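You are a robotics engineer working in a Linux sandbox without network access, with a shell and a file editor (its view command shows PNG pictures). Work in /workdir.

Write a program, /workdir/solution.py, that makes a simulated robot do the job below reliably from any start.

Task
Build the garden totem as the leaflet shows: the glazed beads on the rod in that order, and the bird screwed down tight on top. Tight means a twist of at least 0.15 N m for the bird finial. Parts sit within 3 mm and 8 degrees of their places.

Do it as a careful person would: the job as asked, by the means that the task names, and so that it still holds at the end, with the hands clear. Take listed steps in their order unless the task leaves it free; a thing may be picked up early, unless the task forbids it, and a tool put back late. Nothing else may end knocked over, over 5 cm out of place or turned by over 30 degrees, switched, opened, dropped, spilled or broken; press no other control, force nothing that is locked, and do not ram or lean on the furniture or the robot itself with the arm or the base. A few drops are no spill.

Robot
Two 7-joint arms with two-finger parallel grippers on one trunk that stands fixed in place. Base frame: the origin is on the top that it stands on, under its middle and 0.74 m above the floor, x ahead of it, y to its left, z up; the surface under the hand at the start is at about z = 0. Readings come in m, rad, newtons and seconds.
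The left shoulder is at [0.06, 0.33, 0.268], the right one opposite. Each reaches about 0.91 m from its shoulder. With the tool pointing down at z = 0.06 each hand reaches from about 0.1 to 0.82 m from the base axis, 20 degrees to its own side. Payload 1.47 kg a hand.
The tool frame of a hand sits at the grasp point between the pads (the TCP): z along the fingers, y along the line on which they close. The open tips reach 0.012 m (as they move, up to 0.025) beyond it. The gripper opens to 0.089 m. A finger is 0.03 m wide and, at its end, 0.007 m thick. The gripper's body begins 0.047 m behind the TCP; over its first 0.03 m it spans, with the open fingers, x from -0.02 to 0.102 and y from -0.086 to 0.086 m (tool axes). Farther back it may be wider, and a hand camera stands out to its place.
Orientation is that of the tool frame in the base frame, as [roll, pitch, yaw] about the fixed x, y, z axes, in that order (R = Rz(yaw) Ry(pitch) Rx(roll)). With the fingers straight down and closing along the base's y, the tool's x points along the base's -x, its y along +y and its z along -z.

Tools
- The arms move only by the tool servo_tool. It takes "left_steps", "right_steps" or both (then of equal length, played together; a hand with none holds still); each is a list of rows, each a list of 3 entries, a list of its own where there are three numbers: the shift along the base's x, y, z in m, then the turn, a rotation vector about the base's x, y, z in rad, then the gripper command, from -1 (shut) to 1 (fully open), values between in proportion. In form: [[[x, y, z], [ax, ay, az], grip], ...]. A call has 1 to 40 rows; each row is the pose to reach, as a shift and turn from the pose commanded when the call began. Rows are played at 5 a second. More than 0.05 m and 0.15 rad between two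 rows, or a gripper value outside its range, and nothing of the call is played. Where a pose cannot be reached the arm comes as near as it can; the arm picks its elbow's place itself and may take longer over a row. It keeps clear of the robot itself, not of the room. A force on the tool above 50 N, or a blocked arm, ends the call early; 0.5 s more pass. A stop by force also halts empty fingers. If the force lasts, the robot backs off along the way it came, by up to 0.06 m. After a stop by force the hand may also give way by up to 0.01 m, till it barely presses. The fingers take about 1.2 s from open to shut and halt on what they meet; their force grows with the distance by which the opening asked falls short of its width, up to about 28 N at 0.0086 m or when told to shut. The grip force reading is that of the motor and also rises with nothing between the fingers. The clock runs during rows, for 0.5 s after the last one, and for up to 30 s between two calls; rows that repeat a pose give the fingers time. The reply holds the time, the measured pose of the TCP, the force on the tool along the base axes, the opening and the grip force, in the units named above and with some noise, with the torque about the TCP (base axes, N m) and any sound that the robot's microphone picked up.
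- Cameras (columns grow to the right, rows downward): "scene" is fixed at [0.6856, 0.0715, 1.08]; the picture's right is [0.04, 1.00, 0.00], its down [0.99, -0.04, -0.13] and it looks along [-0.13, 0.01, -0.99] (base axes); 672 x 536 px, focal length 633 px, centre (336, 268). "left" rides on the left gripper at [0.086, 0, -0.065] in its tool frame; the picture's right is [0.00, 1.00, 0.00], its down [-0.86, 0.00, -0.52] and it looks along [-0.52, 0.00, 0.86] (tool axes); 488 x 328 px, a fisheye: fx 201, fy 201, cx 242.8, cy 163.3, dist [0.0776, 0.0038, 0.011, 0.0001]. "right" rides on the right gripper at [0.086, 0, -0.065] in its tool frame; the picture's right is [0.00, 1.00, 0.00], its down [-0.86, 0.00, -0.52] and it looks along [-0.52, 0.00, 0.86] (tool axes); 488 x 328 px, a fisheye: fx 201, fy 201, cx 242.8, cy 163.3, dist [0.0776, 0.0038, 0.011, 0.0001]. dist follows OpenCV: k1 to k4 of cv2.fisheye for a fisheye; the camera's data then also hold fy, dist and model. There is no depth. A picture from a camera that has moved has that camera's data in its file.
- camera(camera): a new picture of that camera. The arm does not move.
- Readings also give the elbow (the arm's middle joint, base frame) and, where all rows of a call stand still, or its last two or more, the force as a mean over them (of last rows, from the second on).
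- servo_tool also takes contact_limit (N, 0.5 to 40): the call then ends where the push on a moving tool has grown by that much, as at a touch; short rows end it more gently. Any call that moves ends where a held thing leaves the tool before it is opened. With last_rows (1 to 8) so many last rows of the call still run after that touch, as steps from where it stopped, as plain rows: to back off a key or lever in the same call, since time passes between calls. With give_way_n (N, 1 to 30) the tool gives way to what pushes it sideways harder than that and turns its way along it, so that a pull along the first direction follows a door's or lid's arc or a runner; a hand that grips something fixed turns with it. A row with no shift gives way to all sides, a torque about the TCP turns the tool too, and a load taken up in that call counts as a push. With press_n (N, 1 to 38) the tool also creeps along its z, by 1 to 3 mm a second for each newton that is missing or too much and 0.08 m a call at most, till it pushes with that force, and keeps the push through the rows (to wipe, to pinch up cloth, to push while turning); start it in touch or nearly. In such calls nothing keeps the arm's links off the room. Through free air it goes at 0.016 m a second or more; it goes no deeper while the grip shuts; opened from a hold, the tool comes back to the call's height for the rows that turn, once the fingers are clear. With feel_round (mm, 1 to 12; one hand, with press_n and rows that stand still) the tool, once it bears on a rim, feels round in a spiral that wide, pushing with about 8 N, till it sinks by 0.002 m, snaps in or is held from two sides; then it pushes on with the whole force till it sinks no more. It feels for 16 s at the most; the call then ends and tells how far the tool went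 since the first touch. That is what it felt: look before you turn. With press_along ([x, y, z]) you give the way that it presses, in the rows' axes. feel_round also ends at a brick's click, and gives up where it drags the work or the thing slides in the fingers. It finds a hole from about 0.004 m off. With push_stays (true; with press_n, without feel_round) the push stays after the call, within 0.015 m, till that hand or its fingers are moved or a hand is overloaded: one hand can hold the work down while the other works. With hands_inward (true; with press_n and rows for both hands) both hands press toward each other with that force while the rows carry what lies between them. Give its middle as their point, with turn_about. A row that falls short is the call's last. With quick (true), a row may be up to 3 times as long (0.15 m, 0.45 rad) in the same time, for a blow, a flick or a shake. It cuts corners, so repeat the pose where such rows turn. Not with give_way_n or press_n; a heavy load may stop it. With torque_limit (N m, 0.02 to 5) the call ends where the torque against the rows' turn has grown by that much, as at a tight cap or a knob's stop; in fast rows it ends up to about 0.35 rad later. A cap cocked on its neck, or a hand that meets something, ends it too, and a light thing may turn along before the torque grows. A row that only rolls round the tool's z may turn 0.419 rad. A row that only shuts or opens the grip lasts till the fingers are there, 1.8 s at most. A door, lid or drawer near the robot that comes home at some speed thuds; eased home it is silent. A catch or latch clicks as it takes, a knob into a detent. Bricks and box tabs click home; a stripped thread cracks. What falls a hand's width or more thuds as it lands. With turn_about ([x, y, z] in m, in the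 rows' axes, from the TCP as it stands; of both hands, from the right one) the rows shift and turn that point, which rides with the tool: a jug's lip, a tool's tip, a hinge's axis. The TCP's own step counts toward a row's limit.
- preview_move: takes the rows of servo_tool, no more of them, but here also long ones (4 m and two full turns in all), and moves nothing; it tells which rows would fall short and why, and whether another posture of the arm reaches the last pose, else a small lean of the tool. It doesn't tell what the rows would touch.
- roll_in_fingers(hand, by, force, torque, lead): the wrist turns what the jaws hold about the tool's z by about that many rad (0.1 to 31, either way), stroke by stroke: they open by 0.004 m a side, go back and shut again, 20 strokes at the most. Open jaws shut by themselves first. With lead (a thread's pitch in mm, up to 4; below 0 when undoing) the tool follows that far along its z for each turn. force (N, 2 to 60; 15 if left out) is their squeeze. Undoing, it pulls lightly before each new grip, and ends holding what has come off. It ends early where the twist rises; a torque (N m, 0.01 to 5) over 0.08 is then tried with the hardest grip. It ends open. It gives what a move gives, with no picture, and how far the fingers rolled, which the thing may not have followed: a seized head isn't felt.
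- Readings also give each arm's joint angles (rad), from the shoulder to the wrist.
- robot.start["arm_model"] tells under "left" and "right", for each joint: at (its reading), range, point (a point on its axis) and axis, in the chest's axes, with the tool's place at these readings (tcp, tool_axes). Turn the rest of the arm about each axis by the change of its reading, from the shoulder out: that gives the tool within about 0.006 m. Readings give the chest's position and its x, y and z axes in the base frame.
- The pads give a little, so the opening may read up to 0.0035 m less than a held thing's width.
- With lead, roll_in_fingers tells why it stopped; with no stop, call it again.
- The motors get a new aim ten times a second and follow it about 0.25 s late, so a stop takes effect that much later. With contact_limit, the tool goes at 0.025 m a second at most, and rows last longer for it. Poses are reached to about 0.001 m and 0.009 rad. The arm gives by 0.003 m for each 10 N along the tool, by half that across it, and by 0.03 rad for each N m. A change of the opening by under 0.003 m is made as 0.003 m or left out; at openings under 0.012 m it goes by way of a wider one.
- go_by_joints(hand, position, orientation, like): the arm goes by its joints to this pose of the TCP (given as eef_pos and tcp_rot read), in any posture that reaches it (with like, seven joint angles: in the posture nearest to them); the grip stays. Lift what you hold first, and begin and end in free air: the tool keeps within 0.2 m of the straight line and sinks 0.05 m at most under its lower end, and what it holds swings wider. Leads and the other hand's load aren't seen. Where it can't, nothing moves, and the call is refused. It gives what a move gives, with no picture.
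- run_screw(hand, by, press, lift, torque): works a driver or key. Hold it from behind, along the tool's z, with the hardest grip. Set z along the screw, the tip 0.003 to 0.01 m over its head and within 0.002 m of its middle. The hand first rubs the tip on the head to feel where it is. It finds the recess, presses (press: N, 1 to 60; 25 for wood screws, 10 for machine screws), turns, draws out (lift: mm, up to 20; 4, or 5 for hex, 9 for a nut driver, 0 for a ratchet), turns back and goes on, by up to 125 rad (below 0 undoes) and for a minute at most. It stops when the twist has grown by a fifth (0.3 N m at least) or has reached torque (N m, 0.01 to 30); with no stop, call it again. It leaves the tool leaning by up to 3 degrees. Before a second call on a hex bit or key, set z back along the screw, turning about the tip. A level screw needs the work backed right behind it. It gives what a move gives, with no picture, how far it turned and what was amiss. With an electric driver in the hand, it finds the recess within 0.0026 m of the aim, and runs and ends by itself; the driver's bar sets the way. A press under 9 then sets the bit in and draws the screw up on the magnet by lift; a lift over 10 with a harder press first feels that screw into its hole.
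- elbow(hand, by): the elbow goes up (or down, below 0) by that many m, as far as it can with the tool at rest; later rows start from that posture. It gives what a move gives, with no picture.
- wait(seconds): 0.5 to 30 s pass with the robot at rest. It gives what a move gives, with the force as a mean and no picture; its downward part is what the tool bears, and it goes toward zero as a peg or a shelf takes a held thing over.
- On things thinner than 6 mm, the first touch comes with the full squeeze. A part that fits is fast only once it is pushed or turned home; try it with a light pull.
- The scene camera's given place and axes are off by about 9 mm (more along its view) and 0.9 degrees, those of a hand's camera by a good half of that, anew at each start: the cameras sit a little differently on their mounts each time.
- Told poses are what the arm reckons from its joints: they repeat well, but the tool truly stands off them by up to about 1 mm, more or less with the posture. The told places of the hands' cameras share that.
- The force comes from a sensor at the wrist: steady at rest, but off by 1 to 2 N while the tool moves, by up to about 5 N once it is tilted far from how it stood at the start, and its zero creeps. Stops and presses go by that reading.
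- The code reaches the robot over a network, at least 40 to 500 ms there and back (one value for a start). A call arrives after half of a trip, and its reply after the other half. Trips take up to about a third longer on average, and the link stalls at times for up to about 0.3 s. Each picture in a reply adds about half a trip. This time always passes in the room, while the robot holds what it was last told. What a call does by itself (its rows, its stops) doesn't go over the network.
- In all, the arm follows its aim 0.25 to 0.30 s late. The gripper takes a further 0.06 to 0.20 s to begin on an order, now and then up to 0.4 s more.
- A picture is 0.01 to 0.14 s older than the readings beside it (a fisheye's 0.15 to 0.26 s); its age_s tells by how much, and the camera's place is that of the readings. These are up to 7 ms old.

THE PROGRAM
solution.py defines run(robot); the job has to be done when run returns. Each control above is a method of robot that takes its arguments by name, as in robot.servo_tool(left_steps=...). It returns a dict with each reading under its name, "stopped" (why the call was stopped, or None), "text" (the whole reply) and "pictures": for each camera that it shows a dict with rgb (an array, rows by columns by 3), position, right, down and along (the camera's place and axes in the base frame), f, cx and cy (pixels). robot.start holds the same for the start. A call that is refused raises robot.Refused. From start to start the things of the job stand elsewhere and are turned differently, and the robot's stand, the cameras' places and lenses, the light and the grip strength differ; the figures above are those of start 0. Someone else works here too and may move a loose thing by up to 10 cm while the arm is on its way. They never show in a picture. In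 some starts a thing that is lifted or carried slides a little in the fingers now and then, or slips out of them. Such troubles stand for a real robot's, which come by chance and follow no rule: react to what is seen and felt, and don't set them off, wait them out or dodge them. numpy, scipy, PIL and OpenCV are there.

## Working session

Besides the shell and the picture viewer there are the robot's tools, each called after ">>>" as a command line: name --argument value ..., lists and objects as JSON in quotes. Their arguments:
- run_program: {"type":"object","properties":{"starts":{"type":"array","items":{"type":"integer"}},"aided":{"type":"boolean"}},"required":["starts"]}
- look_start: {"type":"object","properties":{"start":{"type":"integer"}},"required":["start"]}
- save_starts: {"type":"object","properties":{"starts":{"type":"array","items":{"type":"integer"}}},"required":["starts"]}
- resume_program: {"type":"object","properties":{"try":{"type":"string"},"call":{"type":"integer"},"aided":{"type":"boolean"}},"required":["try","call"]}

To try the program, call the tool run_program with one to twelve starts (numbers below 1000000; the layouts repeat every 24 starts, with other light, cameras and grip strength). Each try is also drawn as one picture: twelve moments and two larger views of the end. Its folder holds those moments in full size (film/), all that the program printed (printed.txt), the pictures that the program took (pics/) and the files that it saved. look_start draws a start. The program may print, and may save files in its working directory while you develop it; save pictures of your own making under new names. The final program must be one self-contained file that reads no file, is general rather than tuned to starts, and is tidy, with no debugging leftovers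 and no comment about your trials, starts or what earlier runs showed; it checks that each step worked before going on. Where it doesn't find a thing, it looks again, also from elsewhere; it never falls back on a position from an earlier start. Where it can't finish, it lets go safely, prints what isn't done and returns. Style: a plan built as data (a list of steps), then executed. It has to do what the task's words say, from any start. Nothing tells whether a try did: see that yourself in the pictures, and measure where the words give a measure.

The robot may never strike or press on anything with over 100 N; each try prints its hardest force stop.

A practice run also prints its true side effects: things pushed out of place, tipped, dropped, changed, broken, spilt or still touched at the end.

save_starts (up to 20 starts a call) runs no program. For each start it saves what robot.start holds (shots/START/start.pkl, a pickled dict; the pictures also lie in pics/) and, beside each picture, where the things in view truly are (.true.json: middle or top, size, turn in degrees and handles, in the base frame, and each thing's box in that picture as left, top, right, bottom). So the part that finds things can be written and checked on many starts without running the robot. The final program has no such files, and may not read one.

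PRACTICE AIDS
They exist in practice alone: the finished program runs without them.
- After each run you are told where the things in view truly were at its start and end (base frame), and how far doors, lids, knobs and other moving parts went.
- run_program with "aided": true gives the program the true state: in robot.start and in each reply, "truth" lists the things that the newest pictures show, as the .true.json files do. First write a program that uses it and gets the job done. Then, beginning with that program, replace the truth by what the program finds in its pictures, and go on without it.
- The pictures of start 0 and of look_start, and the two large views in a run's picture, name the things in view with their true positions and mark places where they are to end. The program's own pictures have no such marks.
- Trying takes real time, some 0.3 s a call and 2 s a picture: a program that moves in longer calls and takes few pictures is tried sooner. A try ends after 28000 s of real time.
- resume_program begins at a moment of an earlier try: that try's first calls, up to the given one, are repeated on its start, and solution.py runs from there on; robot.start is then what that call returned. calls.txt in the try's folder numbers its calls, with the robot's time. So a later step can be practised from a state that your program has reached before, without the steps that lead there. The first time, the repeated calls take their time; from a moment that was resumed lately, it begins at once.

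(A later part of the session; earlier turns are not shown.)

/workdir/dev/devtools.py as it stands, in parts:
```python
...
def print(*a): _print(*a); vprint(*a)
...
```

```bash
cd /workdir && ls src dev && cat src/*arm*.py
```

```text
dev:
balls.txt
base0.py
bundle.py
colstats.py
devtools.py
ed.py
exp_arm.py
exp_around.py
exp_bird.py
exp_calib.py
exp_common.py
exp_leaf.py
exp_peck.py
exp_press.py
exp_refuse.py
exp_screw.py
exp_screw2.py
exp_sh.py
exp_survey.py
exp_thread.py
fake.py
final_v1.py
fitbird.py
kin0.py
lib.py
links.py
logsheet.py
mk.sh
mosaic.py
mounts.pkl
old
replay.py
sheet.py
t1.py
t2.py
t3.py
t4.py
t5.py
t6.py
t7.py
t8.py
t_bird.py
t_cal.py
t_expo.py
t_f2.py
t_first.py
t_foot.py
t_foot3.py
t_hand.py
t_ho.py
t_ho2.py
t_ho3.py
t_job.py
t_layout.py
t_leaf.py
t_leaf2.py
t_lean.py
t_loc.py
t_mess.py
t_moved.py
t_onfoot.py
t_parts.py
t_plan0.py
t_rough.py
t_sh.py
t_stand.py
t_survey.py
t_touch.py
t_warm.py
tail_cal.py
tail_job.py
vis0.py

src:
10_geometry.py
20_things.py
30_vision.py
35_survey.py
37_parts.py
40_room.py
50_chain.py
60_arm.py
70_scout.py
75_grasps.py
80_job.py


# ---------------------------------------------------------------- one arm

OPEN = 0.0888
PAD = 0.015              # half width of a finger
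SLACK = 0.007            # room beside each open finger
TRAVEL_ROOM = 0.02
BACK_ROOM = 0.16         # from a resting hand to what stands behind the bench
EYE, GAZE = np.array([0.086, 0, -0.065]), unit([-0.517, 0, 0.856])      # the hand camera, in tool axes


def finger_tip(gap):
    """How far the finger tips reach beyond the TCP at an opening."""
    return np.sqrt(0.055 ** 2 - (gap / 2 - 0.009) ** 2) - 0.030


def finger_points(gap):
    """Points on both fingers, in tool axes."""
    tip, across = finger_tip(gap), [-PAD, 0.0, PAD]
    one = np.vstack([grid(across, [0, 0.007], [0]), grid(across[::2], [0, 0.008], [-0.014]),
                     grid(across[::2], [0, 0.014], [-0.024]), grid(across[::2], [0.02], [-0.04]),
                     grid(across, [0.034], [-0.058])]) + [0, gap / 2, tip]
    return np.vstack([one, one * [1, -1, 1]])


def palm_gap(points):
    """Distance from points in tool axes to the hand's body, its camera and the block on its back."""
    return np.minimum.reduce([box_gap(points, [-0.02, -0.07, -0.1], [0.02, 0.07, -0.047]),
                              box_gap(points, [0.02, -0.02, -0.1], [0.118, 0.02, -0.052]),
                              box_gap(points, [-0.056, -0.017, -0.113], [0.0, 0.017, -0.077]),
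                              box_gap(points, [-0.0375, -0.04, -0.3], [0.0375, 0.04, -0.1])])


HAND_POINTS = np.vstack([grid([-0.02, 0.02], [-0.05, -0.025, 0, 0.025, 0.05], [-0.047, -0.077]),
                         grid([-0.02, 0.02], [-0.07, 0.07], [-0.075]),
                         grid([-0.0375, 0.0375], [-0.02, 0, 0.02], [-0.105, -0.15]),
                         grid([0.0], [-0.055, 0.055], [-0.145]),
                         grid([-0.056], [-0.017, 0.017], [-0.077, -0.113]),
                         grid([0.05], [-0.02, 0.02], [-0.075]),
                         grid([0.074, 0.106], [-0.023, 0, 0.023], [-0.048]),
                         grid([0.123], [-0.023, 0, 0.023], [-0.085])])
# Balls that cover the links: from joint point, to joint point, share of the way, offset along the link's hinge, radius.
LINK_BALLS = np.array([(0, 2, 0.0, 0.068, 0.063), (0, 2, 0.2, 0.068, 0.063), (0, 2, 0.4, 0.05, 0.063),
                       (0, 2, 0.45, 0, 0.06), (0, 2, 0.75, 0, 0.06),
                       (3, 4, 0.0, 0.04, 0.062), (3, 4, 0.0, -0.04, 0.062),
                       (3, 4, 0.25, 0, 0.09), (3, 4, 0.5, 0, 0.085), (3, 4, 0.75, 0, 0.09), (3, 4, 1.0, 0, 0.085),
                       (5, 6, 0.5, 0, 0.07), (6, 6, 0.0, -0.09, 0.055), (6, 6, 0.0, 0, 0.05)])
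POST_RADIUS, COLUMN_RADIUS = 0.08, 0.068


class Arm:
    """Motion of one arm, with checks of its way against the room and the robot itself."""

    def __init__(self, robot, name, room, readings):
        self.robot, self.name, self.room, self.readings = robot, name, room, readings
        self.chain = Chain(robot.start["arm_model"][name], np.array(robot.start["chest position"]))
        self.camera = Camera(robot, name)
        self.other = None
        self.grip = 1.0
        self.load = self.held = None        # the name of the part in the fingers, and its pose in tool axes
        self.width = OPEN                   # the width of that part between the fingers
        self.way_out = []                   # poses that lead from a tight place back into free air
        self.parked = False
        self.random = np.random.default_rng(0)

    def reading(self, key):
        return np.array(self.readings[f"{self.name}_{key}"])

    @property
    def q(self):
        return self.reading("joint angles")

    @property
    def pose(self):
        return Pose(self.reading("eef_pos"), Rotation.from_euler("xyz", self.reading("tcp_rot")).as_matrix())

    @property
    def gap(self):
        return float(self.reading("finger_gap"))

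    @property
    def wrench(self):
        """The force and the torque on the tool."""
        return np.array([self.reading("contact_force"), self.reading("ft_torque")])

    @property
    def holds(self):
        return self.load is not None and self.gap > 0.6 * self.width

    def check_hold(self):
        if not self.holds:
            raise Trouble(f"the {self.load} has slipped out of the fingers")

    def call(self, tool, **arguments):
        """Work one of the robot's controls; tells why the call was stopped, if it was."""
        self.parked = False
        reply = getattr(self.robot, tool)(**arguments)
        self.readings.update(reply)
        return reply["stopped"]

    # ---- checking postures and ways

    def balls(self, q):
        """Tool places and axes, and the middles of the link balls."""
        p, R, points, axes = self.chain.forward(q)
        first, last = LINK_BALLS[:, :2].astype(int).T
        a, b, side = points[:, first], points[:, last], axes[:, np.maximum(first, 1)] * self.chain.axes[0, 2]
        return p, R, a + LINK_BALLS[:, 2, None] * (b - a) + LINK_BALLS[:, 3, None] * side

    def column_gap(self, points):
        return cylinder_gap(points - self.chain.shoulder * [1, 1, 0], COLUMN_RADIUS, 0, 0.32)

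    def hull(self):
        """Balls that cover the whole arm as it stands: their middles and their radii."""
        column = self.chain.shoulder - np.outer([0, 0.07, 0.14, 0.21], UP)
        hand = self.pose.outward([[0, 0, -0.04], [0.06, 0, -0.09], [0, 0, -0.17]])
        return (np.vstack([column, self.balls(self.q[None])[2][0], hand]),
                np.r_[[COLUMN_RADIUS] * 4, LINK_BALLS[:, 4], 0.09, 0.06, 0.06])

    def body_gap(self, points):
        """Distance to the robot's post and the other arm."""
        centres, radii = self.other.hull()
        gap = (np.linalg.norm(points[..., None, :] - centres, axis=-1) - radii).min(-1)
        return np.minimum(gap, cylinder_gap(points, POST_RADIUS, 0, 1))

    def link_room(self, q):
        """Least distance of the links from everything else."""
        balls, room, radii = self.balls(q)[2], self.room, LINK_BALLS[:, 4]
        gap = np.minimum.reduce([balls[..., 2] - PARTS_TOP + 0.02, room.totem_gap(balls), room.furniture_gap(balls),
                                 self.body_gap(balls) + 0.02]) - radii
        return np.minimum(gap.min(1), (self.column_gap(balls[:, -4:]) - radii[-4:] + 0.02).min(1))

    def rod_room(self, p, R):
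        """Least distance of the hand's body from the rod."""
        rod = self.room.foot.p + np.linspace(0.06, ROD_TOP, 9)[:, None] * UP
        return palm_gap((rod - p[:, None]) @ R).min(1) - ROD_RADIUS

    def hand_room(self, p, R, gaps, skip=None):
        """Least distance of the hand from the ground and totem, and from everything else."""
        local = np.vstack([HAND_POINTS] + [finger_points(gap) for gap in gaps])
        points, room = p[:, None] + local @ R.transpose(0, 2, 1), self.room
        others = np.minimum.reduce([room.parts_gap(points, skip), room.furniture_gap(points), self.column_gap(points)])
        below = np.minimum(room.ground_gap(points), room.totem_gap(points)).min(1)
        return np.minimum(below, self.rod_room(p, R)), others.min(1)

    def free_room(self, q):
        """Least distance of the whole arm, with what it holds, from everything else and from the layer of parts."""
        p, R, _ = self.balls(q)
        room, local = self.room, np.vstack([HAND_POINTS, finger_points(self.gap)])
        points = p[:, None] + local @ R.transpose(0, 2, 1)
        hand = p[:, None] + np.array([[0, 0, -0.03], [0.06, 0, -0.09]]) @ R.transpose(0, 2, 1)
        gaps = [points[..., 2] - PARTS_TOP, room.totem_gap(points), room.furniture_gap(points), self.column_gap(points),
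                self.body_gap(hand) - 0.07, room.totem_gap(p[:, None]) - self.gap / 2]
        if self.load:
            held = (p + R @ self.held.p)[:, None]
            gaps += [gap - SHAPES[self.load].bound
                     for gap in (held[..., 2] - PARTS_TOP, room.totem_gap(held), room.furniture_gap(held))]
        return np.minimum.reduce([self.link_room(q), self.rod_room(p, R)] + [gap.min(1) for gap in gaps])

    def turret_range(self):
        """The nearest span of the first joint in which the shoulder stays off the furniture."""
        turns = np.linspace(self.chain.low[0], self.chain.high[0], 120)
        q = np.c_[turns, np.tile(self.q[1:], (len(turns), 1))]
        gap = self.room.furniture_gap(self.balls(q)[2][:, 0]) - LINK_BALLS[0, 4]
        free = gap >= min(1.3 * TRAVEL_ROOM, gap.max() - 0.015)
        nearest, blocked = turns[free][np.argmin(np.abs(turns[free] - self.q[0]))], turns[~free]
        return (blocked[blocked < nearest].max(initial=turns[0]) + 0.05,
                blocked[blocked > nearest].min(initial=turns[-1]) - 0.05)

    def best_postures(self, ways):
        """For each way (tool poses joined by straight lines) the best first posture and its cost."""
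        costs, postures = np.full(len(ways), np.inf), np.zeros((len(ways), 7))
        if not ways:
            return costs, postures
        first, owner = self.chain.postures([way[0] for way in ways], self.q, self.turret_range())
        if not len(first):
            return costs, postures
        q, good = first, np.ones(len(first), bool)
        spare, room, moved = self.chain.spare(q), self.link_room(q), np.zeros(len(q))
        for k in range(1, len(ways[0])):
            for share in (0.33, 0.67, 1.0):
                poses = [way[k - 1].toward(way[k], share) for way in ways]
                after, reached = self.chain.follow(q, np.array([pose.p for pose in poses])[owner],
                                                   np.array([pose.R for pose in poses])[owner], 4)
                moved += np.abs(after - q).max(1)
                q, good = after, good & reached
                spare, room = np.minimum(spare, self.chain.spare(q)), np.minimum(room, self.link_room(q))
        cost = (0.15 * np.linalg.norm(first - self.q, axis=1) + 0.6 * moved
                + 4 * np.maximum(0.5 - spare, 0) + 25 * np.maximum(0.05 - room, 0))
        cost[~good | (spare < 0.1) | (room < 0.5 * TRAVEL_ROOM)] = np.inf
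        for k in np.argsort(-cost):
            costs[owner[k]], postures[owner[k]] = cost[k], first[k]
        return costs, postures

    def legs_clear(self, starts, ends, ease):
        """Which moves by joints stay clear, and close enough to the straight line for the robot to accept them."""
        share = np.linspace(0, 1, 24)
        q = starts[:, None] + share[:, None] * (ends - starts)[:, None]
        p = self.chain.forward(q.reshape(-1, 7))[0].reshape(len(q), -1, 3)
        line = p[:, :1] + share[:, None] * (p[:, -1:] - p[:, :1])
        good = (np.linalg.norm(p - line, axis=-1).max(1) < 0.17)
        good &= p[..., 2].min(1) > np.minimum(p[:, 0, 2], p[:, -1, 2]) - 0.04
        if good.any():
            room = self.free_room(q[good].reshape(-1, 7)).reshape(good.sum(), -1)
            gone = np.linalg.norm(p[good][:, :, None] - ease[0], axis=-1)
            good[good] = (room >= np.minimum(TRAVEL_ROOM, (ease[1] + 0.15 * gone).min(-1))).all(1)
        return good

    def stopovers(self, ends, count):
        """Free postures scattered about the way between two postures, mostly higher up."""
        random = self.random
        share = np.clip(random.uniform(-0.25, 1.25, (count, 1)), 0, 1)
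        scatter = random.uniform(0, 1, (count, 1))
        q = ends[0] + share * (ends[1] - ends[0]) + scatter * random.normal(0, 0.4, (count, 7))
        q = np.clip(q, self.chain.low + 0.15, self.chain.high - 0.15)
        first, last = self.chain.forward(ends)[0]
        p = first + share * (last - first) + scatter * random.normal(0, 0.12, (count, 3)) * [1, 1, 0]
        p[:, 2] += random.uniform(0, 1, count) * np.maximum(0.45 - p[:, 2], 0.08)
        q, reached = self.chain.follow(q, p, self.chain.forward(q)[1], 10, self.turret_range())
        q = q[reached & (self.chain.spare(q) > 0.1)]
        return q[self.free_room(q) > 1.2 * TRAVEL_ROOM]

    def route(self, goal):
        """Postures that lead from the present one to the goal through free air, if there are any."""
        ends = np.array([self.q, goal])
        ease = self.chain.forward(ends)[0], self.free_room(ends) - 4 * MM
        if self.legs_clear(ends[:1], ends[1:], ease)[0]:
            return [goal]
        for count in (30, 120, 400):
            nodes = np.vstack([ends, self.stopovers(ends, count)])
            lengths = 1 + np.linalg.norm(nodes[:, None] - nodes, axis=-1) ** 1.3
            clear = np.zeros(lengths.shape, bool)
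            a, b = np.repeat([0, 1], len(nodes)), np.tile(np.arange(len(nodes)), 2)
            for _ in range(count):
                clear[a, b] = clear[b, a] = good = self.legs_clear(nodes[a], nodes[b], ease)
                lengths[a[~good], b[~good]] = lengths[b[~good], a[~good]] = np.inf
                way, before = [0], dijkstra(lengths, indices=1, return_predecessors=True)[1]
                while before[way[-1]] >= 0:
                    way.append(before[way[-1]])
                if way[-1] != 1:
                    break
                a, b = np.array(way[:-1]), np.array(way[1:])
                a, b = a[~clear[a, b]], b[~clear[a, b]]
                if not len(a):
                    return list(nodes[way[1:]])
        return None

    # ---- moving

    def go(self, q, halvings=2):
        """Go by joints to a posture. A move that the robot refuses is made in halves, at last as a straight line."""
        p, R, _, _ = self.chain.forward(q[None])
        try:
            stopped = self.call("go_by_joints", hand=self.name, position=p[0].tolist(),
                                orientation=roll_pitch_yaw(R[0]).tolist(), like=q.tolist())
        except self.robot.Refused:
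            if halvings:
                self.go((self.q + q) / 2, halvings - 1)
                return self.go(q, halvings - 1)
            stopped = self.slide(Pose(p[0], R[0]))
        if stopped:
            raise Trouble(f"the {self.name} arm was {stopped}")

    def travel(self, postures, costs):
        """Go by joints to the cheapest of some postures that there is a way to; tells which one it was."""
        costs, route = np.array(costs, float), None
        for _ in range(4):
            if route is None and np.isfinite(costs).any():
                k = int(np.argmin(costs))
                route = self.route(postures[k])
                costs += 3 * (np.linalg.norm((postures - postures[k])[:, :6], axis=1) < 1.2)
                costs[k] = np.inf
        if route is None:
            raise OutOfReach(f"the {self.name} arm finds no clear way")
        for q in route:
            self.go(q)
        return k

    def begin(self, ways, extra_costs=0.0):
        """Go to the beginning of the best of some ways; gives that way."""
        costs, postures = self.best_postures(ways)
        return ways[self.travel(postures, costs + extra_costs)]

    def get_clear(self):
        """Draw the hand straight away from what stands behind the bench, and swing the shoulder off the furniture."""
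        board = self.room.board
        wanting = BACK_ROOM - self.room.back - board.inward(self.pose.p)[1]
        if wanting > 0:
            self.shift(wanting * board.R[:, 1], contact_limit=8)
        low, high = self.turret_range()
        if not low - 0.25 < self.q[0] < high + 0.25:
            ends = self.q[None]
            q, reached = self.chain.follow(ends, *self.chain.forward(ends)[:2], 20, (low + 0.2, high - 0.2))
            if reached[0] and self.link_room(q)[0] > self.link_room(ends)[0]:
                self.go(q[0])

    def park(self):
        """Go where the arm is out of the other's way and off the parts."""
        if self.parked:
            return
        around = self.chain.shoulder * [1, 1, 0] + 0.38 * UP
        poses = [Pose(around + radius * out, leaning(np.arctan2(out[1], out[0]) + heading, 0))
                 for out in CIRCLE[CIRCLE[:, 0] > -0.1] for radius in (0.3, 0.4) for heading in (-0.8, 0.8, -2.2, 2.2)]
        costs, postures = self.best_postures([[pose] for pose in poses])
        places = self.room.board.inward([pose.p for pose in poses])
        costs += 25 * np.maximum(0.33 - box_gap(places, -BOARD - UP, BOARD + UP), 0)
        costs += 25 * np.maximum(0.5 - np.linalg.norm(places[:, :2], axis=1), 0)
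        costs[(self.free_room(postures) < TRAVEL_ROOM) | (places[:, 1] < BACK_ROOM - self.room.back)] = np.inf
        try:
            self.travel(postures, costs)
        except OutOfReach:
            self.shift(0.06 * UP, contact_limit=8)
            self.travel(postures, costs)
        self.parked = True

    def play(self, rows, **limits):
        return self.call("servo_tool", **{f"{self.name}_steps": rows}, **limits)

    def slide(self, *poses, step=0.025, rest=2, **limits):
        """Move the tool in straight lines through the poses."""
        start = last = self.pose
        rows = []
        for pose in poses:
            count = max(np.linalg.norm(pose.p - last.p) / step,
                        np.linalg.norm(turn_vector(pose.R @ last.R.T)) / 0.12, 1)
            for share in np.linspace(0, 1, int(np.ceil(count - 1e-6)) + 1)[1:]:
                between = last.toward(pose, share)
                rows.append([(between.p - start.p).tolist(), turn_vector(between.R @ start.R.T).tolist(), self.grip])
            last = pose
        return self.play(rows + rows[-1:] * rest, **limits)

    def shift(self, by, **options):
        return self.slide(self.pose.shifted(by), **options)

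    def ease(self, pose):
        """Move slowly to a pose that should be reached without a touch."""
        stopped = self.slide(pose, contact_limit=8)
        if stopped:
            raise Trouble(f"the {self.name} hand was {stopped}")

    def step_over(self, pose, level):
        """Go straight up or down to a level, then over to a pose's place; twice if the tool misses it."""
        goal = pose.shifted((level - pose.p[2]) * UP)
        self.slide(self.pose.shifted((level - self.pose.p[2]) * UP), goal)
        if np.linalg.norm(goal.p - self.pose.p) > 0.9 * MM:
            self.slide(goal)

    def side_push(self, idle):
        """The level part of the force on the tool, beyond the wrench `idle`; nothing if it is too faint to tell."""
        push = (self.wrench - idle)[0] * [1, 1, 0]
        return push * (np.linalg.norm(push) > 0.45)

    def feel_down(self, level, idle, step, limit):
        """Give way to the push from the side, then go down to a level or till the force has grown by the limit."""
        push = self.side_push(idle)
        aside = self.pose.shifted(unit(push) * min(0.5 + 0.4 * np.linalg.norm(push), 2) * MM)
        return self.slide(aside, aside.shifted((level - aside.p[2]) * UP), step=step, contact_limit=limit)

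    def rest(self, rows=2):
        self.play([[[0, 0, 0], [0, 0, 0], self.grip]] * rows)

    def set_gap(self, gap):
        self.grip = float(np.clip(2 * gap / OPEN - 1, -1, 1))
        self.rest(3)

    def roll(self, angle, sink=0.0, **limits):
        """Turn the tool about its own z while it sinks."""
        axis = self.pose.axis
        shares = np.linspace(0, 1, int(abs(angle) / 0.4) + 2)[1:]
        rows = [[(share * sink * axis).tolist(), (share * angle * axis).tolist(), self.grip] for share in shares]
        stopped = self.play(rows + rows[-1:] * 2, **limits)
        self.way_out = [Pose(pose.p, self.pose.R) for pose in self.way_out]
        return stopped

    def withdraw(self):
        """Leave a tight place by the way noted on going in. Fingers that carry nothing open first."""
        way, self.way_out = self.way_out, []
        if way and not self.load:
            self.set_gap(self.width + 2 * SLACK)
        if way and all(self.slide(*way, contact_limit=15) for _ in range(3)):
            raise Trouble(f"the {self.name} hand was stopped on its way out")

    def let_go(self, *way_out):
        self.load, self.way_out = None, list(way_out)
        self.withdraw()

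    def view(self):
        """A picture from the hand's camera, once the arm has come to rest."""
        self.rest()
        return self.camera.view()
```

```bash
cd /workdir && ls shots/0 shots/0/pics 2>/dev/null | head -20; f=$(ls shots/0/pics/*scene*.true.json 2>/dev/null | head -1); python -c "
import json,sys
d=json.load(open('$f'))
print(json.dumps(d)[:3000])"; tail -25 runs/032_start215/calls.txt | cut -c1-220
```

```text
shots/0:
pics
start.pkl

shots/0/pics:
000_left.json
000_left.png
000_left.true.json
000_right.json
000_right.png
000_right.true.json
000_scene.json
000_scene.png
000_scene.true.json
{"time_s": 0.0, "things": [{"name": "ribbed drum bead", "centre": [0.613, 0.242, 0.026], "size": [0.056, 0.054, 0.038], "yaw": -73.0, "tilt": 19, "foot_top_z": [-0.003, 0.055], "box": [428, 277, 464, 314]}, {"name": "disc bead", "centre": [0.532, -0.253, 0.02], "size": [0.06, 0.057, 0.016], "yaw": -142.0, "tilt": 0, "foot_top_z": [0.012, 0.028], "box": [130, 239, 166, 274]}, {"name": "ball bead", "centre": [0.28, -0.08, 0.023], "size": [0.049, 0.047, 0.04], "yaw": -84.0, "tilt": 97, "foot_top_z": [-0.012, 0.059], "box": [234, 93, 262, 123]}, {"name": "fluted bead", "centre": [0.492, 0.288, 0.021], "size": [0.055, 0.053, 0.018], "yaw": 75.0, "tilt": 0, "foot_top_z": [0.012, 0.03], "box": [451, 205, 486, 239]}, {"name": "cone bead", "centre": [0.61, 0.093, 0.024], "size": [0.051, 0.049, 0.033], "yaw": -113.0, "tilt": 21, "foot_top_z": [-0.003, 0.051], "box": [340, 280, 370, 310]}, {"name": "barrel bead", "centre": [0.404, -0.075, 0.025], "size": [0.037, 0.035, 0.026], "yaw": 92.0, "tilt": 0, "foot_top_z": [0.012, 0.038], "box": [241, 167, 263, 189]}, {"name": "bird finial", "centre": [0.391, 0.366, 0.015], "size": [0.067, 0.029, 0.054], "yaw": 44.0, "tilt": 91, "foot_top_z":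 [-0.01, 0.04], "box": [493, 147, 527, 185]}, {"name": "lozenge bead", "centre": [0.385, -0.205, 0.029], "size": [0.051, 0.049, 0.034], "yaw": 90.0, "tilt": 0, "foot_top_z": [0.012, 0.046], "box": [160, 154, 190, 184]}, {"name": "totem foot", "centre": [0.435, 0.04, 0.12], "size": [0.15, 0.15, 0.216], "yaw": 90.0, "tilt": 0, "foot_top_z": [0.012, 0.228], "box": [275, 149, 365, 239]}, {"name": "totem ware board", "centre": [0.455, 0.04, 0.006], "size": [0.62, 0.28, 0.012], "yaw": 90.0, "tilt": 0, "foot_top_z": [0.0, 0.012], "box": [140, 123, 508, 295]}]}
441 847.2 s servo_tool
442 848.5 s servo_tool
443 849.7 s servo_tool
444 851.0 s servo_tool
445 852.2 s servo_tool
446 853.5 s servo_tool
447 854.8 s servo_tool
448 856.0 s servo_tool
449 857.3 s servo_tool
450 858.5 s servo_tool
451 859.8 s servo_tool
452 861.1 s servo_tool
453 862.3 s servo_tool
454 863.6 s servo_tool
455 865.9 s servo_tool
456 870.5 s servo_tool
457 871.9 s go_by_joints
458 873.2 s go_by_joints
459 874.3 s servo_tool
460 874.4 s camera
461 877.2 s go_by_joints
462 878.2 s servo_tool
463 878.4 s camera
464 881.5 s go_by_joints
465 883.3 s go_by_joints
```

>>> run_program --starts '[216,217,218,219,220,221,222,223,224,225,226,227]'

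```text
start 216: the program ran to its end; ended at 889 s after 405 calls; force stops 0; side effects: none; picture: runs/033_start216/film.png
truly, at the start (base frame, m): ribbed drum bead middle [0.613, 0.242, 0.026], turned -73.0 degrees; disc bead middle [0.532, -0.253, 0.02], turned -142.0 degrees; ball bead middle [0.28, -0.08, 0.023], turned -84.0 degrees; fluted bead middle [0.492, 0.288, 0.021], turned 75.0 degrees; cone bead middle [0.61, 0.093, 0.024], turned -113.0 degrees; barrel bead middle [0.404, -0.075, 0.025], turned 92.0 degrees; bird finial middle [0.391, 0.366, 0.015], turned 44.0 degrees; lozenge bead middle [0.385, -0.205, 0.029], turned 90.0 degrees; totem foot middle [0.435, 0.04, 0.12], turned 90.0 degrees; garden totem leaflet middle [0.165, 0.035, 0.133], turned 91.0 degrees; totem ware board middle [0.455, 0.04, 0.006], turned 90.0 degrees
truly, at the end (base frame, m): ribbed drum bead middle [0.436, 0.04, 0.063], turned 145.0 degrees; disc bead middle [0.435, 0.039, 0.09], turned -157.0 degrees; ball bead middle [0.436, 0.041, 0.118], turned -174.0 degrees; fluted bead middle [0.435, 0.04, 0.147], turned 135.0 degrees; cone bead middle [0.436, 0.041, 0.172], turned 163.0 degrees; barrel bead middle [0.436, 0.04, 0.202], turned 92.0 degrees; bird finial middle [0.435, 0.04, 0.242], turned 100.0 degrees
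The totem is built and the bird is tight.

start 217: the program ran to its end; ended at 786 s after 411 calls; force stops 0; side effects: none; picture: runs/033_start217/film.png
truly, at the start (base frame, m): ribbed drum bead middle [0.413, 0.119, 0.031], turned 1.0 degrees; disc bead middle [0.473, -0.263, 0.02], turned -179.0 degrees; ball bead middle [0.572, -0.274, 0.032], turned 88.0 degrees; fluted bead middle [0.516, 0.31, 0.017], turned -151.0 degrees; cone bead middle [0.517, 0.174, 0.029], turned -89.0 degrees; barrel bead middle [0.501, 0.104, 0.025], turned -41.0 degrees; bird finial middle [0.407, 0.252, 0.026], turned -137.0 degrees; lozenge bead middle [0.385, -0.255, 0.029], turned 90.0 degrees; totem foot middle [0.435, -0.01, 0.12], turned 90.0 degrees; totem ware board middle [0.455, -0.01, 0.006], turned 90.0 degrees; garden totem leaflet middle [0.174, -0.04, 0.133], turned 86.0 degrees
truly, at the end (base frame, m): ribbed drum bead middle [0.435, -0.009, 0.063], turned 160.0 degrees; disc bead middle [0.435, -0.009, 0.09], turned 165.0 degrees; ball bead middle [0.436, -0.01, 0.118], turned 86.0 degrees; fluted bead middle [0.435, -0.01, 0.147], turned 116.0 degrees; cone bead middle [0.434, -0.01, 0.172], turned -168.0 degrees; barrel bead middle [0.435, -0.01, 0.202], turned -27.0 degrees; bird finial middle [0.435, -0.01, 0.242], turned 87.0 degrees
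Trouble in the step 'put the ball bead on the rod': the ball has slipped out of the fingers
The totem is built and the bird is tight.

start 218: the program ran to its end; ended at 749 s after 400 calls; force stops 0; side effects: none; picture: runs/033_start218/film.png
truly, at the start (base frame, m): ribbed drum bead middle [0.485, 0.332, 0.031], turned 82.0 degrees; disc bead middle [0.67, 0.359, 0.016], turned 79.0 degrees; ball bead middle [0.719, 0.247, 0.032], turned 160.0 degrees; fluted bead middle [0.372, 0.22, 0.021], turned -106.0 degrees; cone bead middle [0.572, 0.316, 0.029], turned 148.0 degrees; barrel bead middle [0.895, 0.284, 0.013], turned -115.0 degrees; bird finial middle [0.212, 0.172, 0.014], turned 12.0 degrees; garden totem leaflet middle [0.567, -0.101, 0.133], turned -171.0 degrees; totem foot middle [0.56, 0.185, 0.12], turned 180.0 degrees; totem ware board middle [0.56, 0.205, 0.006], turned 180.0 degrees
truly, at the end (base frame, m): ribbed drum bead middle [0.56, 0.185, 0.063], turned 126.0 degrees; disc bead middle [0.561, 0.184, 0.09], turned 74.0 degrees; ball bead middle [0.562, 0.185, 0.118], turned 159.0 degrees; fluted bead middle [0.561, 0.185, 0.147], turned -165.0 degrees; cone bead middle [0.562, 0.185, 0.172], turned 163.0 degrees; barrel bead middle [0.562, 0.184, 0.202], turned 155.0 degrees; bird finial middle [0.561, 0.185, 0.242], turned 41.0 degrees; garden totem leaflet middle [0.567, -0.101, 0.133], turned -171.0 degrees
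The totem is built and the bird is tight.

start 219: the program ran to its end; ended at 833 s after 418 calls; force stops 0; side effects: none; picture: runs/033_start219/film.png
truly, at the start (base frame, m): ribbed drum bead middle [0.426, 0.362, 0.026], turned -92.0 degrees; disc bead middle [0.842, 0.341, 0.02], turned 107.0 degrees; ball bead middle [0.62, 0.07, 0.032], turned -81.0 degrees; fluted bead middle [0.574, 0.351, 0.019], turned -117.0 degrees; cone bead middle [0.437, 0.146, 0.029], turned 162.0 degrees; barrel bead middle [0.684, 0.223, 0.025], turned -160.0 degrees; bird finial middle [0.319, 0.201, 0.026], turned -130.0 degrees; garden totem leaflet middle [0.591, -0.125, 0.133], turned -177.0 degrees; totem foot middle [0.56, 0.185, 0.12], turned -180.0 degrees; totem ware board middle [0.56, 0.205, 0.006], turned -180.0 degrees
truly, at the end (base frame, m): ribbed drum bead middle [0.561, 0.185, 0.063], turned -124.0 degrees; disc bead middle [0.562, 0.185, 0.09], turned 43.0 degrees; ball bead middle [0.562, 0.185, 0.118], turned -49.0 degrees; fluted bead middle [0.561, 0.185, 0.147], turned -161.0 degrees; cone bead middle [0.562, 0.185, 0.172], turned 176.0 degrees; barrel bead middle [0.561, 0.186, 0.202], turned -161.0 degrees; bird finial middle [0.561, 0.185, 0.242], turned 41.0 degrees; garden totem leaflet middle [0.591, -0.125, 0.133], turned -177.0 degrees
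The totem is built and the bird is tight.

start 220: the program ran to its end; ended at 917 s after 449 calls; force stops 0; side effects: none; picture: runs/033_start220/film.png
truly, at the start (base frame, m): ribbed drum bead middle [0.574, 0.005, 0.031], turned -110.0 degrees; disc bead middle [0.537, -0.328, 0.018], turned -131.0 degrees; ball bead middle [0.62, -0.144, 0.02], turned -62.0 degrees; fluted bead middle [0.397, 0.149, 0.021], turned 107.0 degrees; cone bead middle [0.414, 0.33, 0.017], turned -139.0 degrees; barrel bead middle [0.477, -0.131, 0.025], turned 144.0 degrees; bird finial middle [0.334, 0.276, 0.026], turned -76.0 degrees; totem foot middle [0.435, -0.01, 0.12], turned 90.0 degrees; totem ware board middle [0.455, -0.01, 0.006], turned 90.0 degrees; lozenge bead middle [0.385, -0.255, 0.029], turned 90.0 degrees; garden totem leaflet middle [0.168, -0.045, 0.133], turned 89.0 degrees
truly, at the end (base frame, m): ribbed drum bead middle [0.436, -0.01, 0.063], turned -110.0 degrees; disc bead middle [0.436, -0.01, 0.09], turned 135.0 degrees; ball bead middle [0.435, -0.009, 0.118], turned 13.0 degrees; fluted bead middle [0.436, -0.01, 0.147], turned -179.0 degrees; cone bead middle [0.435, -0.01, 0.172], turned 162.0 degrees; barrel bead middle [0.435, -0.01, 0.202], turned 129.0 degrees; bird finial middle [0.435, -0.01, 0.242], turned 63.0 degrees
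The totem is built and the bird is tight.

start 221: the program ran to its end; ended at 1060 s after 614 calls; force stops 0; side effects: totem cone on the floor; picture: runs/033_start221/film.png
truly, at the start (base frame, m): ribbed drum bead middle [0.5, 0.068, 0.031], turned 127.0 degrees; disc bead middle [0.584, -0.282, 0.02], turned 110.0 degrees; ball bead middle [0.499, -0.302, 0.032], turned 2.0 degrees; fluted bead middle [0.473, 0.184, 0.021], turned -21.0 degrees; cone bead middle [0.583, -0.125, 0.029], turned -8.0 degrees; barrel bead middle [0.572, -0.403, 0.025], turned -125.0 degrees; bird finial middle [0.349, 0.073, 0.026], turned 47.0 degrees; lozenge bead middle [0.385, -0.355, 0.029], turned 90.0 degrees; totem foot middle [0.435, -0.11, 0.12], turned 90.0 degrees; garden totem leaflet middle [0.176, -0.009, 0.133], turned 92.0 degrees; totem ware board middle [0.455, -0.11, 0.006], turned 90.0 degrees
truly, at the end (base frame, m): ribbed drum bead middle [0.435, -0.111, 0.063], turned -22.0 degrees; disc bead middle [0.435, -0.11, 0.09], turned 111.0 degrees; ball bead middle [0.436, -0.109, 0.118], turned -44.0 degrees; fluted bead middle [0.436, -0.11, 0.147], turned -123.0 degrees; cone bead middle [0.885, -0.141, -0.723], turned 105.0 degrees; barrel bead middle [0.572, -0.403, 0.025], turned -125.0 degrees; bird finial middle [0.349, 0.073, 0.026], turned 47.0 degrees
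Trouble in the step 'put the cone bead on the rod': the cone has slipped out of the fingers
Trouble in the step 'put the cone bead on the rod': the cone is nowhere to be seen
Trouble in the step 'put the cone bead on the rod': the cone is nowhere to be seen
Trouble in the step 'put the cone bead on the rod': the cone is nowhere to be seen
Trouble in the step 'put the cone bead on the rod': the cone is nowhere to be seen
Trouble in the step 'put the cone bead on the rod': the cone is nowhere to be seen
Trouble in the step 'put the cone bead on the rod': the cone is nowhere to be seen
Trouble in the step 'put the cone bead on the rod': the cone is nowhere to be seen
Trouble in the step 'put the cone bead on the rod': the cone is nowhere to be seen
Trouble in the step 'put the cone bead on the rod': the cone is nowhere to be seen
Not done: put the cone bead on the rod
Not done: put the barrel bead on the rod
Not done: screw the bird down tight

start 222: the program ran to its end; ended at 876 s after 400 calls; force stops 0; side effects: none; picture: runs/033_start222/film.png
truly, at the start (base frame, m): ribbed drum bead middle [0.501, 0.149, 0.031], turned 128.0 degrees; disc bead middle [0.594, -0.239, 0.02], turned 162.0 degrees; ball bead middle [0.472, -0.162, 0.032], turned 138.0 degrees; fluted bead middle [0.589, 0.068, 0.021], turned -81.0 degrees; cone bead middle [0.56, -0.09, 0.029], turned 93.0 degrees; barrel bead middle [0.565, -0.378, 0.013], turned -5.0 degrees; bird finial middle [0.285, 0.263, 0.014], turned 18.0 degrees; lozenge bead middle [0.385, -0.255, 0.029], turned 90.0 degrees; totem foot middle [0.435, -0.01, 0.12], turned 90.0 degrees; garden totem leaflet middle [0.173, -0.004, 0.133], turned 87.0 degrees; totem ware board middle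 [0.455, -0.01, 0.006], turned 90.0 degrees
truly, at the end (base frame, m): ribbed drum bead middle [0.436, -0.01, 0.063], turned 83.0 degrees; disc bead middle [0.436, -0.009, 0.09], turned 173.0 degrees; ball bead middle [0.435, -0.009, 0.118], turned 122.0 degrees; fluted bead middle [0.436, -0.01, 0.147], turned -69.0 degrees; cone bead middle [0.436, -0.01, 0.172], turned 107.0 degrees; barrel bead middle [0.435, -0.01, 0.202], turned -49.0 degrees; bird finial middle [0.436, -0.01, 0.242], turned 83.0 degrees
The totem is built and the bird is tight.

start 223: the program ran to its end; ended at 878 s after 420 calls; force stops 0; side effects: none; picture: runs/033_start223/film.png
truly, at the start (base frame, m): ribbed drum bead middle [0.613, 0.266, 0.026], turned -57.0 degrees; disc bead middle [0.585, -0.085, 0.02], turned -114.0 degrees; ball bead middle [0.331, -0.029, 0.032], turned 102.0 degrees; fluted bead middle [0.55, 0.061, 0.021], turned 92.0 degrees; cone bead middle [0.58, 0.385, 0.029], turned -87.0 degrees; barrel bead middle [0.524, -0.25, 0.017], turned 166.0 degrees; bird finial middle [0.394, 0.384, 0.026], turned 174.0 degrees; totem foot middle [0.435, 0.09, 0.12], turned 90.0 degrees; totem ware board middle [0.455, 0.09, 0.006], turned 90.0 degrees; lozenge bead middle [0.385, -0.155, 0.029], turned 90.0 degrees; garden totem leaflet middle [0.187, 0.012, 0.133], turned 89.0 degrees
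truly, at the end (base frame, m): ribbed drum bead middle [0.435, 0.091, 0.063], turned 170.0 degrees; disc bead middle [0.435, 0.091, 0.09], turned -114.0 degrees; ball bead middle [0.435, 0.091, 0.118], turned 42.0 degrees; fluted bead middle [0.435, 0.091, 0.147], turned 91.0 degrees; cone bead middle [0.435, 0.091, 0.172], turned -58.0 degrees; barrel bead middle [0.435, 0.091, 0.202], turned 122.0 degrees; bird finial middle [0.435, 0.09, 0.242], turned 97.0 degrees
The totem is built and the bird is tight.

start 224: the program ran to its end; ended at 824 s after 419 calls; force stops 0; side effects: none; picture: runs/033_start224/film.png
truly, at the start (base frame, m): ribbed drum bead middle [0.773, -0.218, 0.025], turned -167.0 degrees; disc bead middle [0.324, -0.341, 0.02], turned -168.0 degrees; ball bead middle [0.544, -0.317, 0.032], turned 135.0 degrees; fluted bead middle [0.688, -0.32, 0.021], turned 135.0 degrees; cone bead middle [0.645, -0.14, 0.029], turned -168.0 degrees; barrel bead middle [0.183, -0.309, 0.025], turned 83.0 degrees; bird finial middle [0.761, -0.136, 0.02], turned -32.0 degrees; garden totem leaflet middle [0.46, 0.124, 0.133], turned -2.0 degrees; totem foot middle [0.44, -0.185, 0.12], turned 0.0 degrees; totem ware board middle [0.44, -0.205, 0.006], turned 0.0 degrees; lozenge bead middle [0.195, -0.135, 0.029], turned 0.0 degrees
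truly, at the end (base frame, m): ribbed drum bead middle [0.442, -0.185, 0.063], turned 150.0 degrees; disc bead middle [0.441, -0.184, 0.09], turned -168.0 degrees; ball bead middle [0.441, -0.185, 0.118], turned 135.0 degrees; fluted bead middle [0.442, -0.185, 0.147], turned 150.0 degrees; cone bead middle [0.441, -0.185, 0.172], turned 176.0 degrees; barrel bead middle [0.442, -0.184, 0.202], turned 129.0 degrees; bird finial middle [0.441, -0.185, 0.242], turned 68.0 degrees; garden totem leaflet middle [0.46, 0.124, 0.133], turned -2.0 degrees
The totem is built and the bird is tight.

start 225: the program ran to its end; ended at 911 s after 404 calls; force stops 0; side effects: none; picture: runs/033_start225/film.png
truly, at the start (base frame, m): ribbed drum bead middle [0.338, 0.343, 0.031], turned 130.0 degrees; disc bead middle [0.692, 0.358, 0.016], turned 90.0 degrees; ball bead middle [0.693, 0.213, 0.032], turned -130.0 degrees; fluted bead middle [0.284, 0.249, 0.021], turned 123.0 degrees; cone bead middle [0.458, 0.331, 0.029], turned -165.0 degrees; barrel bead middle [0.559, 0.341, 0.025], turned 153.0 degrees; bird finial middle [0.402, 0.167, 0.026], turned 35.0 degrees; garden totem leaflet middle [0.597, -0.114, 0.133], turned 177.0 degrees; totem foot middle [0.56, 0.185, 0.12], turned 180.0 degrees; totem ware board middle [0.56, 0.205, 0.006], turned 180.0 degrees
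truly, at the end (base frame, m): ribbed drum bead middle [0.561, 0.184, 0.063], turned -76.0 degrees; disc bead middle [0.561, 0.184, 0.09], turned 87.0 degrees; ball bead middle [0.561, 0.186, 0.118], turned -109.0 degrees; fluted bead middle [0.561, 0.185, 0.147], turned -153.0 degrees; cone bead middle [0.562, 0.184, 0.172], turned -121.0 degrees; barrel bead middle [0.561, 0.185, 0.202], turned 62.0 degrees; bird finial middle [0.561, 0.185, 0.242], turned -140.0 degrees; garden totem leaflet middle [0.597, -0.114, 0.133], turned 177.0 degrees
The totem is built and the bird is tight.

start 226: the program ran to its end; ended at 1053 s after 489 calls; force stops 0; side effects: none; picture: runs/033_start226/film.png
truly, at the start (base frame, m): ribbed drum bead middle [0.574, 0.129, 0.031], turned 36.0 degrees; disc bead middle [0.465, -0.045, 0.02], turned 164.0 degrees; ball bead middle [0.619, -0.031, 0.022], turned 175.0 degrees; fluted bead middle [0.47, 0.327, 0.021], turned -142.0 degrees; cone bead middle [0.4, 0.25, 0.029], turned 90.0 degrees; barrel bead middle [0.575, 0.239, 0.025], turned -131.0 degrees; bird finial middle [0.3, 0.314, 0.016], turned 77.0 degrees; lozenge bead middle [0.385, -0.155, 0.029], turned 90.0 degrees; totem foot middle [0.435, 0.09, 0.12], turned 90.0 degrees; totem ware board middle [0.455, 0.09, 0.006], turned 90.0 degrees
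truly, at the end (base frame, m): ribbed drum bead middle [0.436, 0.09, 0.063], turned 40.0 degrees; disc bead middle [0.437, 0.09, 0.09], turned 136.0 degrees; ball bead middle [0.436, 0.09, 0.118], turned -171.0 degrees; fluted bead middle [0.436, 0.09, 0.147], turned -147.0 degrees; cone bead middle [0.435, 0.09, 0.172], turned 119.0 degrees; barrel bead middle [0.435, 0.09, 0.202], turned -177.0 degrees; bird finial middle [0.436, 0.09, 0.242], turned 42.0 degrees
Trouble in the step 'put the disc bead on the rod': the fingers did not close on the disc as expected
Trouble in the step 'screw the bird down tight': the bird does not go onto the rod
The totem is built and the bird is tight.

start 227: the program ran to its end; ended at 859 s after 425 calls; force stops 0; side effects: none; picture: runs/033_start227/film.png
truly, at the start (base frame, m): ribbed drum bead middle [0.615, 0.367, 0.026], turned -36.0 degrees; disc bead middle [0.494, -0.2, 0.02], turned -175.0 degrees; ball bead middle [0.593, -0.154, 0.032], turned 84.0 degrees; fluted bead middle [0.484, 0.392, 0.021], turned -108.0 degrees; cone bead middle [0.611, 0.181, 0.024], turned 111.0 degrees; barrel bead middle [0.472, -0.113, 0.025], turned -140.0 degrees; bird finial middle [0.581, 0.065, 0.026], turned -31.0 degrees; lozenge bead middle [0.385, -0.155, 0.029], turned 90.0 degrees; totem foot middle [0.435, 0.09, 0.12], turned 90.0 degrees; totem ware board middle [0.455, 0.09, 0.006], turned 90.0 degrees; garden totem leaflet middle [0.185, 0.015, 0.133], turned 87.0 degrees
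truly, at the end (base frame, m): ribbed drum bead middle [0.435, 0.09, 0.063], turned -86.0 degrees; disc bead middle [0.436, 0.091, 0.09], turned -172.0 degrees; ball bead middle [0.436, 0.091, 0.118], turned -95.0 degrees; fluted bead middle [0.436, 0.09, 0.147], turned -153.0 degrees; cone bead middle [0.436, 0.09, 0.172], turned 5.0 degrees; barrel bead middle [0.437, 0.09, 0.202], turned 118.0 degrees; bird finial middle [0.436, 0.091, 0.242], turned -38.0 degrees
Trouble in the step 'put the drum bead on the rod': the left hand was stopped in row 4 (left hand): the force on the tool changed by as much as was asked; the commanded pose now lies on the row's line, as far along as the tool got
The totem is built and the bird is tight.
```

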